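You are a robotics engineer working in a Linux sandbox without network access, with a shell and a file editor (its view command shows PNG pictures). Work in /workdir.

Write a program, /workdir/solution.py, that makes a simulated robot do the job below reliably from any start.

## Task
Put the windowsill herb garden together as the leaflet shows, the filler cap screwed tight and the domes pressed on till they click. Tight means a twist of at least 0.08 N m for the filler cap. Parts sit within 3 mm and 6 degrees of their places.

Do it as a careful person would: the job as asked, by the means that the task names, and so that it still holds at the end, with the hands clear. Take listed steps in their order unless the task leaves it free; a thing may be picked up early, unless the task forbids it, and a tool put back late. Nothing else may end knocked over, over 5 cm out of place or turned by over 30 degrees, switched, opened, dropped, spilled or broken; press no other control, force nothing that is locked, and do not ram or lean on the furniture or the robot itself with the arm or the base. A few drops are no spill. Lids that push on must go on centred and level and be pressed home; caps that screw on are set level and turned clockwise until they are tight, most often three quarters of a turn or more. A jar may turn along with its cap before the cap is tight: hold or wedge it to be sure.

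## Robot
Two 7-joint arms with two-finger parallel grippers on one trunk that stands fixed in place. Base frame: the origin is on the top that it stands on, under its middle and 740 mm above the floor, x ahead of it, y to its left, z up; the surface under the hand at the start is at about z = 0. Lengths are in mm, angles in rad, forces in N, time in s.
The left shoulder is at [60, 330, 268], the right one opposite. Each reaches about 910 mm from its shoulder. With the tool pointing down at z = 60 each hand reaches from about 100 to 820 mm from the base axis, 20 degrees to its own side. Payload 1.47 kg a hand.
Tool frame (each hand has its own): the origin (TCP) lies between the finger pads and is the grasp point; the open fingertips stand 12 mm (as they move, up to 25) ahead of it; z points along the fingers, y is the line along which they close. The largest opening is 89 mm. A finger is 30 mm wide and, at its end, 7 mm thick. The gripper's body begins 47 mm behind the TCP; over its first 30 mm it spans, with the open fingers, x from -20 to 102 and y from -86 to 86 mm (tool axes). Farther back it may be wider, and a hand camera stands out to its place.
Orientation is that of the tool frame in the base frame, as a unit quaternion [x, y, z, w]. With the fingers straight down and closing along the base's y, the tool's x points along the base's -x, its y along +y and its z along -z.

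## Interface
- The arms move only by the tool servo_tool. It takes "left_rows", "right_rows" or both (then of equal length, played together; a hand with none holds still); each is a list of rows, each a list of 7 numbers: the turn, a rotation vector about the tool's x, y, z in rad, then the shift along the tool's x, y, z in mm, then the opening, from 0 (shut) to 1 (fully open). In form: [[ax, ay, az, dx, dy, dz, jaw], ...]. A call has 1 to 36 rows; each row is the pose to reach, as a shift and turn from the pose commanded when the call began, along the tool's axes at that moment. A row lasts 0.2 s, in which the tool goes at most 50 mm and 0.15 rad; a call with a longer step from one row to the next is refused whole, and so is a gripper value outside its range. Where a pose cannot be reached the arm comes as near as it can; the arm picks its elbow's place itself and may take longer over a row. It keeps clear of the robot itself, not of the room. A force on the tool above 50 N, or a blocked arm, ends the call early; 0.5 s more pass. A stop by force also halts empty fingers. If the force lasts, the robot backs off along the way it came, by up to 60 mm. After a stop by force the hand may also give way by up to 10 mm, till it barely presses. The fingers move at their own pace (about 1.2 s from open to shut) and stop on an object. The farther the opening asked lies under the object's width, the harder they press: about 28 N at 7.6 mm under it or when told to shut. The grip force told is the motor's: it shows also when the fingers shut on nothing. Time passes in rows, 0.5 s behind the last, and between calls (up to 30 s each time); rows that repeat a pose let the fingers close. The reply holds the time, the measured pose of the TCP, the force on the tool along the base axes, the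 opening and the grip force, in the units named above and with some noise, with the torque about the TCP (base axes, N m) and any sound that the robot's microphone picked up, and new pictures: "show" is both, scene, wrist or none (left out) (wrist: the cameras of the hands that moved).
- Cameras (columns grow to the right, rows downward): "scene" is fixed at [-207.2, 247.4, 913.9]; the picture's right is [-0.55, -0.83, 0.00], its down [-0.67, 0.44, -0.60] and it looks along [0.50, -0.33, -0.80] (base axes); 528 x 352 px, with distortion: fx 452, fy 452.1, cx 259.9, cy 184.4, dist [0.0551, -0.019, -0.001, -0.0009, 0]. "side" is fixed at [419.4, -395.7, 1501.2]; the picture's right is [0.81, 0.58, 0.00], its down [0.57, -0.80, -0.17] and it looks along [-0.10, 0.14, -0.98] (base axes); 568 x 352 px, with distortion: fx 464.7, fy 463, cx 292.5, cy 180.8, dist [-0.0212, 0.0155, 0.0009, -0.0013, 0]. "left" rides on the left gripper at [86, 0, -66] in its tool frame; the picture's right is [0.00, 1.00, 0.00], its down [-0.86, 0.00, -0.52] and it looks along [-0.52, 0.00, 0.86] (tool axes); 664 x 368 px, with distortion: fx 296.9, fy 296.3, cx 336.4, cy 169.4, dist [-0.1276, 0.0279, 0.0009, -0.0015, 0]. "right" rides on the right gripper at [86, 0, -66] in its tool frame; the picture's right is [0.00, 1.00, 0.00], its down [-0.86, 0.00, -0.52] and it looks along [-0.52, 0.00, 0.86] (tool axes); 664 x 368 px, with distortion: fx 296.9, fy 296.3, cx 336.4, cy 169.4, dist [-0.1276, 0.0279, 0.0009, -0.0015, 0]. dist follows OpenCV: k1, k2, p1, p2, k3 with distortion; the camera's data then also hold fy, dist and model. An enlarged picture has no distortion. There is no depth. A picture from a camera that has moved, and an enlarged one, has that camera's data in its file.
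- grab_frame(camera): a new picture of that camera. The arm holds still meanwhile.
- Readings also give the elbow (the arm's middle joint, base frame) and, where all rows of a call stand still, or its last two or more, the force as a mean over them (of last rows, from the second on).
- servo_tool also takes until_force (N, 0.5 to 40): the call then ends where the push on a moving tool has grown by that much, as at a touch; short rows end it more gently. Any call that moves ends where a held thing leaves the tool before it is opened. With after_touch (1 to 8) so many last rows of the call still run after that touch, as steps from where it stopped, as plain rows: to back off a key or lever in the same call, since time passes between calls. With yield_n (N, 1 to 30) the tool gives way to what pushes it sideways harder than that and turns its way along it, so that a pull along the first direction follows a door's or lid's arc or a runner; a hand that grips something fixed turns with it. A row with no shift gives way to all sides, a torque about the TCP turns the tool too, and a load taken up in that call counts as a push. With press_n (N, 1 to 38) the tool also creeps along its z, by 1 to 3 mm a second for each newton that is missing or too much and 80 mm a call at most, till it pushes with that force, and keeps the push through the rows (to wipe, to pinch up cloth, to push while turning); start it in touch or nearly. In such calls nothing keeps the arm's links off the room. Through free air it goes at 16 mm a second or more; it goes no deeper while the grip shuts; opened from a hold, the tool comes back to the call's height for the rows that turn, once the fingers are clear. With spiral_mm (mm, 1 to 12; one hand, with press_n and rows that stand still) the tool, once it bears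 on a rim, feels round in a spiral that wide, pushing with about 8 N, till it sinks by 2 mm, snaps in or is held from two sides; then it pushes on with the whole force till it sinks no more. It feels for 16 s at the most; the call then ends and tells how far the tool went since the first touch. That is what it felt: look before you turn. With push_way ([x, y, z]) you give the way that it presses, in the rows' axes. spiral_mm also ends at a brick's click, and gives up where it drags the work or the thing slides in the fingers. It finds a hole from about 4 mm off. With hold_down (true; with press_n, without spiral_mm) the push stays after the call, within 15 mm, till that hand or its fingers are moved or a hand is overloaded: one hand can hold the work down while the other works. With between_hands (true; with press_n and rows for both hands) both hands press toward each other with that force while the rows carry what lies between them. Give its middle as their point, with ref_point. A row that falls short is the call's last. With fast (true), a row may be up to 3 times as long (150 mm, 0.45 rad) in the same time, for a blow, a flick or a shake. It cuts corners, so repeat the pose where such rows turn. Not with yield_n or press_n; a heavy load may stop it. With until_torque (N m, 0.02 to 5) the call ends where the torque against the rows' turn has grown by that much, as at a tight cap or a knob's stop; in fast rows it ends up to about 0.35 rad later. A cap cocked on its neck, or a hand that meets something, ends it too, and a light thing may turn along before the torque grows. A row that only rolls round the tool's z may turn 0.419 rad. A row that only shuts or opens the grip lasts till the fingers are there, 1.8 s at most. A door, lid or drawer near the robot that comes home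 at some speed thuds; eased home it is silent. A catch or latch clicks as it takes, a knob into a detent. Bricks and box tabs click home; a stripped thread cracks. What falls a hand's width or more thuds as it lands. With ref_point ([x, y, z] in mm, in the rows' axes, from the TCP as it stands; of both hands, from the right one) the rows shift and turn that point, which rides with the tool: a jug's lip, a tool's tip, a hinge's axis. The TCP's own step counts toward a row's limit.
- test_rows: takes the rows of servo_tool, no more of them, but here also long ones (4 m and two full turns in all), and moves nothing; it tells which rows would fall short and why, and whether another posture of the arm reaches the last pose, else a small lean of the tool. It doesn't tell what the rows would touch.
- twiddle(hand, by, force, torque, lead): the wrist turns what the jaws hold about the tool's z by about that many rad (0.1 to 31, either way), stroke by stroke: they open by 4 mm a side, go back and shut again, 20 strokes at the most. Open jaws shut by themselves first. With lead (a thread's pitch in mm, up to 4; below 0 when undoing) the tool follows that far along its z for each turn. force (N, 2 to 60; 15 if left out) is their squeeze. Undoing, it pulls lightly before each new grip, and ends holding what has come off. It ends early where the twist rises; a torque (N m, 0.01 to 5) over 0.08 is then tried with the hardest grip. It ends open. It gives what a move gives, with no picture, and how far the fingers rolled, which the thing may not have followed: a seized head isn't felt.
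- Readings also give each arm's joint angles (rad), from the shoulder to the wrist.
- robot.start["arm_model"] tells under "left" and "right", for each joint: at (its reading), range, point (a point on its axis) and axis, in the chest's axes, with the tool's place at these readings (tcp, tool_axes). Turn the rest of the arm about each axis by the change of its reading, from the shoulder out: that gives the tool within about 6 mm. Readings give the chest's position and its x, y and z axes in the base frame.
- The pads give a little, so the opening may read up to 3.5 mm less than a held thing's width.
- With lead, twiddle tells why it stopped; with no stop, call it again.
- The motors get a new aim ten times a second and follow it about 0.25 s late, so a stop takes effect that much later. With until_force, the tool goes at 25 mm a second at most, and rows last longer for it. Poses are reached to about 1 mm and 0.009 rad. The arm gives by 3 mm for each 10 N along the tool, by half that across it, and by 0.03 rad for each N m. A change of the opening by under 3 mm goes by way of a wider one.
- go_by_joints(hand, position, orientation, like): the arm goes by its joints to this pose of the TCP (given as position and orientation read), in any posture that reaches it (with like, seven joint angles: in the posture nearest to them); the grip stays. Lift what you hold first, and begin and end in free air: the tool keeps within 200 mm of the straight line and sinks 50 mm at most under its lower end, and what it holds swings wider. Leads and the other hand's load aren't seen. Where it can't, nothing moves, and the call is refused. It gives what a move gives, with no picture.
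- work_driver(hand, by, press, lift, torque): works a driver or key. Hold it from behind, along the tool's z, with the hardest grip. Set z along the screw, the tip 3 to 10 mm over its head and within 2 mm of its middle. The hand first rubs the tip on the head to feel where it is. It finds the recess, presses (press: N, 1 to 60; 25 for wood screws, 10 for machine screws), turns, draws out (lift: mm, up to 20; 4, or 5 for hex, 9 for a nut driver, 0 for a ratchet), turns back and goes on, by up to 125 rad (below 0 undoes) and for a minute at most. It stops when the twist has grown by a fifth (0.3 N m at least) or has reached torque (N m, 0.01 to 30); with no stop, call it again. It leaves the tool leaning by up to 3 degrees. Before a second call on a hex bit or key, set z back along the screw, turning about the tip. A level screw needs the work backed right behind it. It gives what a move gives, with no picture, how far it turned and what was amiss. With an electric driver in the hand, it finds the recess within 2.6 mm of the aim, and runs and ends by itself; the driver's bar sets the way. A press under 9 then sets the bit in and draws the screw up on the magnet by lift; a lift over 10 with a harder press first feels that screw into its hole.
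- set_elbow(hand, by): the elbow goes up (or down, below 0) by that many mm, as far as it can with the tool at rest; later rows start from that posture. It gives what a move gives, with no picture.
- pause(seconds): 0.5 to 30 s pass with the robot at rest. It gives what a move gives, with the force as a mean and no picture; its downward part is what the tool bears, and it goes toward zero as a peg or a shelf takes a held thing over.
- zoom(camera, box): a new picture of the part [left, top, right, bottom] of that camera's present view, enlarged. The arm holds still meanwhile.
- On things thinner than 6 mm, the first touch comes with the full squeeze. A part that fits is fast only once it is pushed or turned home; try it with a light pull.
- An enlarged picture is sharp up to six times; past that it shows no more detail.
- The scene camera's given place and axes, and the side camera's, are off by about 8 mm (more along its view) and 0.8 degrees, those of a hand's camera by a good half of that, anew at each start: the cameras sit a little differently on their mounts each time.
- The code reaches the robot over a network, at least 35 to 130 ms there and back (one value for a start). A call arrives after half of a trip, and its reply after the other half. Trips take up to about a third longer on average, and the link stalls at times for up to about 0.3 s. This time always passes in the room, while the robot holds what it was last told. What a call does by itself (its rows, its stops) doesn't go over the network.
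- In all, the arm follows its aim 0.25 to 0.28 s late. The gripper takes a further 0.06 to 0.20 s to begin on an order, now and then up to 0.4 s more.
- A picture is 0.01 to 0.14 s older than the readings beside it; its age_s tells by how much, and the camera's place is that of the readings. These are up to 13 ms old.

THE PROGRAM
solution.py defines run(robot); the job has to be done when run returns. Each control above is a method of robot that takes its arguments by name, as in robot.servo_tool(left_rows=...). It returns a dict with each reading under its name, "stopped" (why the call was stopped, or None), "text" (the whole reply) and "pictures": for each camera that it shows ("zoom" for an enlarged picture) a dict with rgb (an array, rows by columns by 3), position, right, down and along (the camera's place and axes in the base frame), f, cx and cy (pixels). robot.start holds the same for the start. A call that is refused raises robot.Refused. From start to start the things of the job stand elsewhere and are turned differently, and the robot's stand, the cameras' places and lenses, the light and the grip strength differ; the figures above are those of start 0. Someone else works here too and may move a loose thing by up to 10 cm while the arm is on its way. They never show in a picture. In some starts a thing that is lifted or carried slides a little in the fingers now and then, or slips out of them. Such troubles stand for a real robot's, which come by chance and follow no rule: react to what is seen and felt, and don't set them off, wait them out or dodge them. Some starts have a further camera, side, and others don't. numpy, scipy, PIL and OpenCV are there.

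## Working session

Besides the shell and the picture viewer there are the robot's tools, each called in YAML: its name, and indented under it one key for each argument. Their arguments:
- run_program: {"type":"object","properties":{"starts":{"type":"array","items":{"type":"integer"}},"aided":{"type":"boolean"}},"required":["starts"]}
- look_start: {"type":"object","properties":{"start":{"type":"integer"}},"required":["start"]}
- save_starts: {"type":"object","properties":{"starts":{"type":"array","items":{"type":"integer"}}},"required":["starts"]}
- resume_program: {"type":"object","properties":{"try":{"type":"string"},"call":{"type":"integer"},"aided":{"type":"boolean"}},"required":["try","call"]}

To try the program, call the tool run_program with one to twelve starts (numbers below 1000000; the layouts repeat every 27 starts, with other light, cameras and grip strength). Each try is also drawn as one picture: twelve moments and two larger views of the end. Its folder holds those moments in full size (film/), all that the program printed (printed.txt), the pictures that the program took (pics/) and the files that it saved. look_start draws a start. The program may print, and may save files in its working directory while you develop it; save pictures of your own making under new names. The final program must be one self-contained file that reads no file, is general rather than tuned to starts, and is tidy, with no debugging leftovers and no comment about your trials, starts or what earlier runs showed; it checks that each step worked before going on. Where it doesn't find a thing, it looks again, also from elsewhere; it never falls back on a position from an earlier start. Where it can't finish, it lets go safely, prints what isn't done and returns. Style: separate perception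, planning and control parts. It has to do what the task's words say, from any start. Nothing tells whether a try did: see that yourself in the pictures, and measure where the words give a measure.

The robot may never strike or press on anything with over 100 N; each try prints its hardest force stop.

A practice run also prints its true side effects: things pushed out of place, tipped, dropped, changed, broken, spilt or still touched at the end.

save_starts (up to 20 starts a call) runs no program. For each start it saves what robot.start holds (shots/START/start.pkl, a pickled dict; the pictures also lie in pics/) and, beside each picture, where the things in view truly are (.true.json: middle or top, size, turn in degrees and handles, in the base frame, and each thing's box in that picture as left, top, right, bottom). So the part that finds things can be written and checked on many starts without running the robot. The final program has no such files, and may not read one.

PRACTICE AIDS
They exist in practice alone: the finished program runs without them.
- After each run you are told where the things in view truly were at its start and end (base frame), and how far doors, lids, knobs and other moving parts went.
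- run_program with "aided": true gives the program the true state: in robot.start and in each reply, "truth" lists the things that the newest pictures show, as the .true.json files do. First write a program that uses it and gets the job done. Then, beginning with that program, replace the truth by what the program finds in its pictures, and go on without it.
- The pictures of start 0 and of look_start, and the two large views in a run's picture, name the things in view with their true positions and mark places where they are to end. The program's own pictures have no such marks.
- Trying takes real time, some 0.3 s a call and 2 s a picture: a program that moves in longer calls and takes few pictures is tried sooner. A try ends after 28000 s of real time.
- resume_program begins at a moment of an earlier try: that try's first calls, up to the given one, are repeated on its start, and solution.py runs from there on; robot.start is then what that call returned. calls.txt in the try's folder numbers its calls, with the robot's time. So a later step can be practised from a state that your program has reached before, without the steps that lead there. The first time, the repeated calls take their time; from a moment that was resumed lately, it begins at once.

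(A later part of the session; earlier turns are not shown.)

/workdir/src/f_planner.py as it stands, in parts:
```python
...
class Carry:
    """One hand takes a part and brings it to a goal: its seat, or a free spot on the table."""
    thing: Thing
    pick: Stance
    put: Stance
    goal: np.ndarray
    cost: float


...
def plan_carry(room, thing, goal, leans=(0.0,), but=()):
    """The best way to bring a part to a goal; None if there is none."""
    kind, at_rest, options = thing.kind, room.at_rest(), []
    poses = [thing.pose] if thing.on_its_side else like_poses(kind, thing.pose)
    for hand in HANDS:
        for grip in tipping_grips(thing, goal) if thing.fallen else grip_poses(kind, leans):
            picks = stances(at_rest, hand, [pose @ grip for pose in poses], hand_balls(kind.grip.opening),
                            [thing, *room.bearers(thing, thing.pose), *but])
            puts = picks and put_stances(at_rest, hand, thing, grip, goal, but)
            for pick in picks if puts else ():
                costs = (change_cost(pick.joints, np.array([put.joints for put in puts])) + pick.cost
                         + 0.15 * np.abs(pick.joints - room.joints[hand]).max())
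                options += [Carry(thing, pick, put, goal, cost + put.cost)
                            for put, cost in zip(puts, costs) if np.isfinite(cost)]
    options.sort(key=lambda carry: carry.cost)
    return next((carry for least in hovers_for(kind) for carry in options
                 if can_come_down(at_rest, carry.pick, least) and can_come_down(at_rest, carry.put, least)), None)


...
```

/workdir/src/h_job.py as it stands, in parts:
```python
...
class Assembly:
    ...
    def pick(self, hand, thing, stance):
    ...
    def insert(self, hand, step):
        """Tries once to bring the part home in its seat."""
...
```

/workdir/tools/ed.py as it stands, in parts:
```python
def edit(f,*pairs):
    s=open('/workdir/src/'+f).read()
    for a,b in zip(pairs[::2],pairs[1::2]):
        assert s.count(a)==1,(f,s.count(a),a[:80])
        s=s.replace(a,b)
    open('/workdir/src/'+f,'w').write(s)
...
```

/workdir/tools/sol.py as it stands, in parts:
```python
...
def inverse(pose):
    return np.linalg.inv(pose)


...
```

```bash
cd /workdir && cat src/h_job.py; cat tmp/dev.py; cat tmp/drop.py | tail -70
```

```text
# ======================================================================================
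# Control: the job
# ======================================================================================

ATTEMPTS = 10
CAP_TURN = (4.5, 16.0)      # the least and the most by which a cap that runs on its thread turns till it is tight


class Assembly:
    """Works through the leaflet's steps and checks each of them."""

    def __init__(self, robot):
        self.room = Room()
        self.eyes = Eyes(self.room)
        self.hands = {name: Hand(robot, name, self.room, self.eyes.cameras[name]) for name in HANDS}
        self.flaws = []
        self.taken_from = None      # where the part in the fingers was

    # Getting about and looking

    def park(self, hand):
        rest = rest_posture(hand.name)
        if np.abs(hand.joints - rest).max() > 0.3 and not hand.travel(rest):
            raise Setback(f"the {hand.name} arm can't get out of the way")

    def go(self, hand, posture):
        self.park(self.hands[other_hand(hand.name)])
        return hand.travel(posture)

    def look_from(self, poses, hands=HANDS):
        """A picture from the handiest of these poses, in a list that is empty if none can be reached."""
        options = [stance for name in hands for stance in stances(
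            self.room.at_rest(), name, poses, self.hands[name].balls(), least_gap=15)]
        options.sort(key=lambda stance: stance.cost + 0.5 * np.abs(stance.joints - self.room.joints[stance.hand]).max())
        for stance in options[:3]:
            if self.go(self.hands[stance.hand], stance.joints):
                return [self.hands[stance.hand].look()]
        return []

    def fan_of_pictures(self, again=False):
        pictures = []
        for name, hand in self.hands.items():
            hand.set_opening(OPEN_HAND)
            for pose in survey_poses(name, again):
                pictures += self.look_from([pose], [name])
        return pictures

    def survey(self):
        for hand in self.hands.values():
            hand.move(make_pose(np.clip(hand.pose[:3, 3], [-1e3, -1e3, 340], [430, 1e3, 1e3]), hand.pose[:3, :3]))
        pictures = self.fan_of_pictures()
        if self.eyes.take_stock(pictures):
            missing = self.eyes.take_stock(pictures + self.fan_of_pictures(again=True))
            if missing:
                raise Setback("not found: " + ", ".join(kind.name for kind in missing))

    def search_for(self, thing):
        """Looks for a lost thing from above where it was, then from round about, then all over the table."""
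        pictures, place = [], thing.middle[:2]
        for hand in self.hands.values():
            hand.set_opening(OPEN_HAND)
        for offsets in ([(-40, 60), (-40, -60)], [(-130, 0), (0, 170), (0, -170)], None):
            for offset in offsets or ():
                pictures += self.look_from(poses_above(np.minimum(place + offset, [460, 1e3]), 440))
            self.eyes.find_again(pictures if offsets else self.fan_of_pictures())
            if not thing.lost:
                return

    # Taking a part

    def pick(self, hand, thing, stance):
        kind = thing.kind
        grip = inverse(thing.pose) @ stance.pose
        hand.set_opening(kind.grip.opening)
        self.park(self.hands[other_hand(hand.name)])
        if not hand.take_up(stance):
            raise Setback(f"the {hand.name} arm finds no way to the {kind.name}")
        above = thing.levels[1] - lowest_fingertip(stance.pose, kind.grip.opening) + 12
        self.eyes.locate(thing, hand.look(), 8)
        hand.come_down(raised(thing.pose @ grip, above))
        self.eyes.locate(thing, hand.look(), 3)
        goal = thing.pose @ grip
        hand.settle(raised(goal, above - 6))
        hand.move(goal, step=5, until_force=5)
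        if hand.error(goal) > 4:
            thing.lost = True
            self.room.refused[hand.name].append(stance.hover)
            raise Setback(f"the fingers don't get down to the {kind.name}")
        hand.settle(raised(goal, 2 if hand.stopped else 0), until_force=5)
        self.taken_from = thing.pose
        hand.grasp(thing)
        hand.rise()
        self.measure_hold(hand)

    def measure_hold(self, hand):
        picture = hand.look()
        self.eyes.held(hand.load, picture)
        hand.in_tool = inverse(picture.tool) @ hand.load.pose
        return picture

    def bring(self, hand, goal):
        """Carries the part in the fingers to above its goal; False if no way leads there."""
        for _ in range(3):
            stance = plan_put(self.room, hand.name, hand.load, hand.in_tool, goal)
            if stance is None or hand.take_up(stance):
                return stance is not None
        return False

    # Putting it down or in

    def lower(self, hand, depth, seat_in):
        """Lowers the part till it touches, aiming twice on the way; gives the tool pose that was the aim."""
        kind = hand.load.kind
        seat = seat_in(self.measure_hold(hand))
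        hand.come_down(raised(nearest_like(kind, seat, hand.in_tool, hand.pose), depth + 18))
        picture = self.measure_hold(hand)
        if kind is not DECK:    # from close up, the deck hides the tank
            seat = seat_in(picture)
        goal = nearest_like(kind, seat, hand.in_tool, hand.pose)
        hand.settle(raised(goal, depth + 4), within=0.6)
        if hand.error(raised(goal, depth + 4)) > 3:
            raise Setback(f"the {hand.name} arm doesn't reach the place for the {hand.load.kind.name}")
        hand.move(raised(goal, -3), step=2, until_force=3)
        return goal

    def set_down(self, hand, spot):
        """Puts the part down. Where it is let go at a tilt, it has to be looked at again."""
        thing = hand.load
        in_hole = thing.kind in IN_HOLDER and tilt_of(spot) < 0.1 and spot[2, 3] > 1
        goal = self.lower(hand, HOLDER.height - HOLDER_FLOOR if in_hole else 0, lambda picture: spot)
        if in_hole and hand.pose[2, 3] > goal[2, 3] + 7:
            hand.press(8, 4, spiral_mm=5)
        if hand.pose[2, 3] > goal[2, 3] + 7:
            raise Setback(f"the {thing.kind.name} doesn't come down to its place")
        hand.let_go()
        thing.lost = tilt_of(spot) > 0.1
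        if not thing.lost:
            thing.pose = flat_pose(*thing.pose[:2, 3], spot[2, 3], yaw_of(thing.pose))
        hand.rise()

    def put_away(self, hand):
        """Frees the hand. What came out of the holder can't stand well anywhere else."""
        spots = [] if hand.load.kind in IN_HOLDER else free_spots(self.room, hand.load)[:12]
        for spot in spots + [self.taken_from]:
            if self.bring(hand, spot):
                return self.set_down(hand, spot)
        raise Setback(f"there is no place for the {hand.load.kind.name}")

    def insert(self, hand, step):
        """Tries once to bring the part home in its seat."""
        kind = step.kind
        hand.sounds.clear()
        goal = self.lower(hand, step.depth, lambda picture: self.eyes.seat(step, picture))

        def is_home():
            return hand.pose[2, 3] - goal[2, 3] < (8 if kind is CAP else np.clip(step.depth / 2, 3, 7))

        if not is_home():
            hand.press(8, 4, spiral_mm=3)
        if kind is DOME:
            hand.press(10, 8)
            return is_home() and any("snap" in sound or "click" in sound for sound in hand.sounds)
        return is_home()

    def put_in(self, hand, step):
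        thing = hand.load
        for attempt in range(3):
            if self.insert(hand, step):
                break
            hand.rise()
        else:
            raise Setback(f"the {step.kind.name} doesn't go in")
        if step.kind is CAP:
            self.screw_tight(hand, self.room.seat_of(step))
        else:
            hand.let_go()
        hand.rise()
        self.confirm(hand, thing, step)

    def roll_range(self, hand, but):
        """How far back and on the hand may roll from where it stands, both for the room and for the robot."""
        limits = []
        for way in (-1, 1):
            rolls = free_rolls(self.room, hand.name, hand_balls(CAP.grip.width + 20), but, way)
            count = hand.within_reach([hand.pose @ flat_pose(0, 0, 0, roll) for roll in rolls])
            limits.append(rolls[count - 2] if count > 1 else 0.0)
        return max(limits[0], limits[1] - 1.9), limits[1]

    def screw_tight(self, hand, seat):
        """Turns the cap in strokes that keep the hand clear of all round it, the fingertips above the deck."""
        cap = hand.load
        back, on = self.roll_range(hand, [cap, *self.room.bearers(cap, seat)])
        if on - back < 0.25:
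            self.room.refused[hand.name].append(hand.joints)
            raise Setback(f"the {hand.name} hand has no room to turn the filler cap")
        hand.load, turned = None, 0.0
        start = make_pose((*hand.pose[:2, 3], seat[2, 3] + CAP.grip.point[2] + 3), hand.pose[:3, :3])
        for _ in range(int(CAP_TURN[1] / (on - back)) + 2):
            stroke = on - yaw_of(inverse(start) @ hand.pose)
            if stroke > 0.15:
                turned += hand.twiddle(stroke)
                if "rose" in (hand.stopped or ""):
                    if turned > CAP_TURN[0]:
                        return
                    turned += hand.twiddle(back - yaw_of(inverse(start) @ hand.pose) - 0.1)    # it is cocked
            hand.set_opening(CAP.grip.opening)
            hand.settle(start @ flat_pose(0, 0, 0, back))
        self.flaws.append("the filler cap isn't tight")

    def confirm(self, hand, thing, step):
        """Checks that the part shows in its seat, if need be from a second side."""
        thing.pose, thing.step = self.room.seat_of(step), step
        pictures = [hand.look()]
        self.eyes.locate_garden(pictures[0])
        if not self.eyes.is_seated(thing, pictures):
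            place = self.room.seat_of(step)[:2, 3]
            pictures = self.look_from(poses_above(place + 70 * unit(place - pictures[0].eye[:2]), 380), [hand.name])
            if not self.eyes.is_seated(thing, pictures):
                thing.step, thing.lost = None, True
                raise Setback(f"the {step.kind.name} doesn't sit right")

    # The steps

    def recover(self):
        """Gets the hands up and empty, and finds what is lost."""
        for hand in self.hands.values():
            hand.rise()
            if hand.load:
                self.put_away(hand)
        for thing in self.room.things:
            if thing.lost:
                self.search_for(thing)

    def advance(self, step):
        """Carries a part for this step to its seat and says so, or else to a spot on the way there."""
        carry, final = plan_step(self.room, step)
        hand = self.hands[carry.pick.hand]
        self.pick(hand, carry.thing, carry.pick)
        if not self.bring(hand, carry.goal):
            raise Setback(f"the {hand.name} arm finds no way with the {carry.thing.kind.name}")
        if final:
            self.put_in(hand, step)
        else:
            self.set_down(hand, carry.goal)
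        return final

    def do(self, step):
        for _ in range(ATTEMPTS):
            try:
                self.recover()
                if self.advance(step):
                    return
            except Setback as setback:
                print(f"Setback: {setback}.")
        raise Setback(f"the {step.kind.name} couldn't be put in")

    def withdraw(self):
        """Leaves the hands empty and clear of the work, as far as that can be done."""
        for hand in self.hands.values():
            for action in (Hand.rise, lambda hand: hand.load and self.put_away(hand), self.park):
                try:
                    action(hand)
                except Setback as setback:
                    print(f"Setback: {setback}.")

    def run(self):
        try:
            self.survey()
            for step in STEPS[1:]:
                self.do(step)
        except Setback as setback:
            print(f"Giving up: {setback}.")
        self.withdraw()
        done = [thing.step for thing in self.room.garden()]
        self.flaws += [f"a {step.kind.name} isn't put in" for step in STEPS[1:] if step not in done]
        print("Not done: " + "; ".join(self.flaws) + "." if self.flaws else "The herb garden is put together.")


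def run(robot):
    Assembly(robot).run()
import sys,time,os,traceback;sys.path.insert(0,'/workdir/tools')
from rec import Rec,Watchdog
import truth as TR, types
S=types.SimpleNamespace(**globals())
np.set_printoptions(precision=1,suppress=True,linewidth=200)
_print=print
def print(*a):
    R.note('PRINT',*a);_print(*a,'[%d]'%R.n)
def versus(tag,thing,pics,others,limit=1.5):
    sh,n=support([thing],pics,others);k=thing.kind;ex=''
    c=[t for t in R.last.get('truth',[]) if TR.kinds(S).get(t['name'].split()[-1]) is k]
    mid=apply(thing.pose,{BAR:[0,29.3,13],TANK:[0,14,30],GAUGE:[0,0,40.5],CAP:[0,0,8],DOME:[0,0,18.5]}.get(k,[0,0,k.height/2]))
    if c:
        t=min(c,key=lambda t:np.linalg.norm(t['centre']-mid));d=mid-t['centre']
        ex='err %s tilt %.1f/%s'%(d,np.degrees(tilt_of(thing.pose)),t['tilt'])+(' yaw %.1f'%np.degrees(wrap(k.turns*(yaw_of(thing.pose)-np.radians(t['yaw'])))/k.turns) if k.turns else '')
        if np.linalg.norm(d[:2])>limit or abs(d[2])>2.5: ex+=' BIG'
    R.note('   >',tag,k.name,'%.2f/%d'%(sh,n),ex)
def spy(name,after):
    fn=getattr(Eyes,name)
    def f(self,*a):
        before=[(t.kind.name,t.pose.copy(),t.step and STEPS.index(t.step),t.lost) for t in self.room.things]
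        idx=[next((i for i,t in enumerate(self.room.things) if t is x),None) for x in a]
        R.before=before;R.state(name,before,idx,{h:(c.error,c.table) for h,c in self.cameras.items()})
        p0=a[0].pose.copy() if isinstance(a[0],Thing) else None
        try: return fn(self,*a)
        finally: after(self,p0,*a)
    setattr(Eyes,name,f)
spy('locate',lambda s,p0,t,p,r:versus('locate',t,[p],s.room.things))
def _held(s,p0,t,p):
    d=twist_of(inverse(p.tool)@t.pose@inverse(p0)@p.tool);versus('held d%s p%.1f'%(d[3:],np.degrees(d[1])),t,[p],s.room.things)
spy('held',_held)
spy('seat',lambda s,p0,st,p:versus('base g%.2f'%support(s.room.garden(),[p],s.room.things)[0],s.room.part_of(st.base),[p],s.room.things))
spy('is_seated',lambda s,p0,t,ps:versus('seated %s'%twist_of(inverse(s.room.seat_of(t.step))@t.pose)[3:],t,ps,s.room.things))
spy('find_again',lambda s,p0,ps:[versus('again lost=%s'%t.lost,t,ps,s.room.things) for t,p in zip(s.room.things,R.before) if t.lost or p[3] or np.abs(t.pose-p[1]).max()>1e-6])
def _stock(s,p0,ps):
    import pickle;pickle.dump(s.room.heights,open('heights.pkl','wb'))
    R.note('   > stock',' '.join('%s %.2f'%(t.kind.name[-4:],support([t],ps,s.room.things)[0]) for t in s.room.things),[twist_of(c.error)*[57,57,57,1,1,1] for c in s.cameras.values()])
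spy('take_stock',_stock)
def labelled(name):
    fn=getattr(Assembly,name)
    def f(self,*a):
        old=R.label;k=next((x.kind.name for x in a if hasattr(x,'kind')),'');R.label=name+' '+k;R.note('==',R.label)
        try: return fn(self,*a)
        finally: R.label=old
    setattr(Assembly,name,f)
for n in('survey','pick','put_in','set_down','search_for'): labelled(n)
def run(robot):
    global R,A
    R=Rec(robot);A=Assembly(R)
    try: A.run()
    except (Exception,Watchdog) as e: print('CRASH',traceback.format_exc()[-600:])
    fn=getattr(Eyes,name)
    def f(self,*a):
        before=[(t.kind.name,t.pose.copy(),t.step and STEPS.index(t.step),t.lost) for t in self.room.things]
        idx=[next((i for i,t in enumerate(self.room.things) if t is x),None) for x in a]
        R.before=before;R.state(name,before,idx,{h:(c.error,c.table) for h,c in self.cameras.items()})
        p0=a[0].pose.copy() if isinstance(a[0],Thing) else None
        try: return fn(self,*a)
        finally: after(self,p0,*a)
    setattr(Eyes,name,f)
spy('locate',lambda s,p0,t,p,r:versus('locate',t,[p],s.room.things))
def _held(s,p0,t,p):
    d=twist_of(inverse(p.tool)@t.pose@inverse(p0)@p.tool);versus('held d%s p%.1f'%(d[3:],np.degrees(d[1])),t,[p],s.room.things)
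spy('held',_held)
spy('seat',lambda s,p0,st,p:versus('base g%.2f'%support(s.room.garden(),[p],s.room.things)[0],s.room.part_of(st.base),[p],s.room.things))
spy('is_seated',lambda s,p0,t,ps:versus('seated %s'%twist_of(inverse(s.room.seat_of(t.step))@t.pose)[3:],t,ps,s.room.things))
spy('find_again',lambda s,p0,ps:[versus('again lost=%s'%t.lost,t,ps,s.room.things) for t,p in zip(s.room.things,R.before) if t.lost or p[3] or np.abs(t.pose-p[1]).max()>1e-6])
def _stock(s,p0,ps):
    import pickle;pickle.dump(s.room.heights,open('heights.pkl','wb'))
    R.note('   > stock',' '.join('%s %.2f'%(t.kind.name[-4:],support([t],ps,s.room.things)[0]) for t in s.room.things),[twist_of(c.error)*[57,57,57,1,1,1] for c in s.cameras.values()])
spy('take_stock',_stock)
def labelled(name):
    fn=getattr(Assembly,name)
    def f(self,*a):
        old=R.label;k=next((x.kind.name for x in a if hasattr(x,'kind')),'');R.label=name+' '+k;R.note('==',R.label)
        try: return fn(self,*a)
        finally: R.label=old
    setattr(Assembly,name,f)
for n in('survey','pick','put_in','set_down','search_for'): labelled(n)

def truly(kind,near):
    c=[t for t in R.last.get('truth',[]) if TR.kinds(S).get(t['name'].split()[-1]) is kind]
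    return [(t['centre'],t['tilt']) for t in sorted(c,key=lambda t:np.linalg.norm(t['centre']-near))[:1]]
def drop(kind,rng):
    room=A.room
    for thing in [t for t in room.loose() if t.kind is kind and not t.fallen and not t.lost]:
        spots=free_spots(room,thing)[:30];rng.shuffle(spots);c=first_carry(room,thing,spots[:4])
        if c: break
    else: return print('NOCARRY',kind.name)
    hand=A.hands[c.pick.hand];A.pick(hand,thing,c.pick)
    if not A.bring(hand,c.goal): raise Setback('no way')
    for _ in range(6):
        g=hand.pose@twist_pose(np.r_[rng.uniform(-.3,.3),rng.uniform(.3,1.1),0,0,0,0]);w=track(hand.name,hand.joints,g)
        if w is not None and room.gap(hand.name,w,hand.balls(),[thing]).min()>10: hand.move(g);break
    try: hand.set_opening(89)
    except Setback: pass
    R.pause(seconds=1.5);seq=[]
    for i in range(6):
        try:
            A.recover();seq.append('lost' if thing.lost else '%.0f%s'%(np.degrees(tilt_of(thing.pose)),truly(kind,thing.middle)))
            if thing.lost: break
            if not thing.fallen and (kind not in IN_HOLDER or thing.pose[2,3]>1): break
            c=plan_righting(room,thing) or plan_clearing(room,[thing])
            if not c: seq.append('noplan');break
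            hand=A.hands[c.pick.hand];A.pick(hand,c.thing,c.pick)
            if not A.bring(hand,c.goal): raise Setback('no way')
            A.set_down(hand,c.goal)
            if not thing.lost and c.thing is thing: A.eyes.locate(thing,hand.look(),8)
        except Setback as e: seq.append(str(e))
    print('DROP',kind.name,*seq)
    if thing.lost: room.things.remove(thing)
def run(robot):
    global R,A
    R=Rec(robot);A=Assembly(R);n=int(os.getcwd().split('start')[-1]);rng=np.random.default_rng(n)
    try:
        A.survey()
        for k in range(5):
            try: A.recover();drop([DOME,BASKET,PLUG,CAP,GAUGE,POST][(n+k)%6],rng)
            except Setback as e: print('SB',e)
        A.withdraw()
    except (Exception,Watchdog) as e: print('CRASH',traceback.format_exc()[-600:])
```

```bash
cd /workdir && cat tools/ed.py | head -20 && python3 - <<'E'
import sys;sys.path.insert(0,'tools')
from ed import *
edit('f_planner.py','''    thing: Thing
    pick: Stance
''','''    thing: Thing
    grip: np.ndarray    # the tool's pose in the part's frame
    pick: Stance
''','options += [Carry(thing, pick, put, goal, cost + put.cost)','options += [Carry(thing, grip, pick, put, goal, cost + put.cost)')
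edit('h_job.py','''    def pick(self, hand, thing, stance):
        kind = thing.kind
        grip = inverse(thing.pose) @ stance.pose
''','''    def pick(self, hand, carry):
        thing, kind, grip, stance = carry.thing, carry.thing.kind, carry.grip, carry.pick
        thing.pose = stance.pose @ inverse(grip)    # of its like poses, the one that the plan has chosen
''','self.pick(hand, carry.thing, carry.pick)','self.pick(hand, carry)')
E
sed -i 's/A.pick(hand,thing,c.pick)/A.pick(hand,c)/; s/A.pick(hand,c.thing,c.pick)/A.pick(hand,c)/' tmp/drop.py
sed -i "s/k=next((x.kind.name for x in a if hasattr(x,'kind')),'')/k=next((getattr(x,'thing',x).kind.name for x in a if hasattr(getattr(x,'thing',x),'kind')),'')/" tmp/drop.py tmp/dev.py
python3 build.py tmp/dev.py && python3 -c "import solution"
```

```text
def edit(f,*pairs):
    s=open('/workdir/src/'+f).read()
    for a,b in zip(pairs[::2],pairs[1::2]):
        assert s.count(a)==1,(f,s.count(a),a[:80])
        s=s.replace(a,b)
    open('/workdir/src/'+f,'w').write(s)
def cut(f,a,b=None):
    s=open('/workdir/src/'+f).read();i=s.index(a);return s[i:s.index(b,i) if b else None]
2085 lines
```

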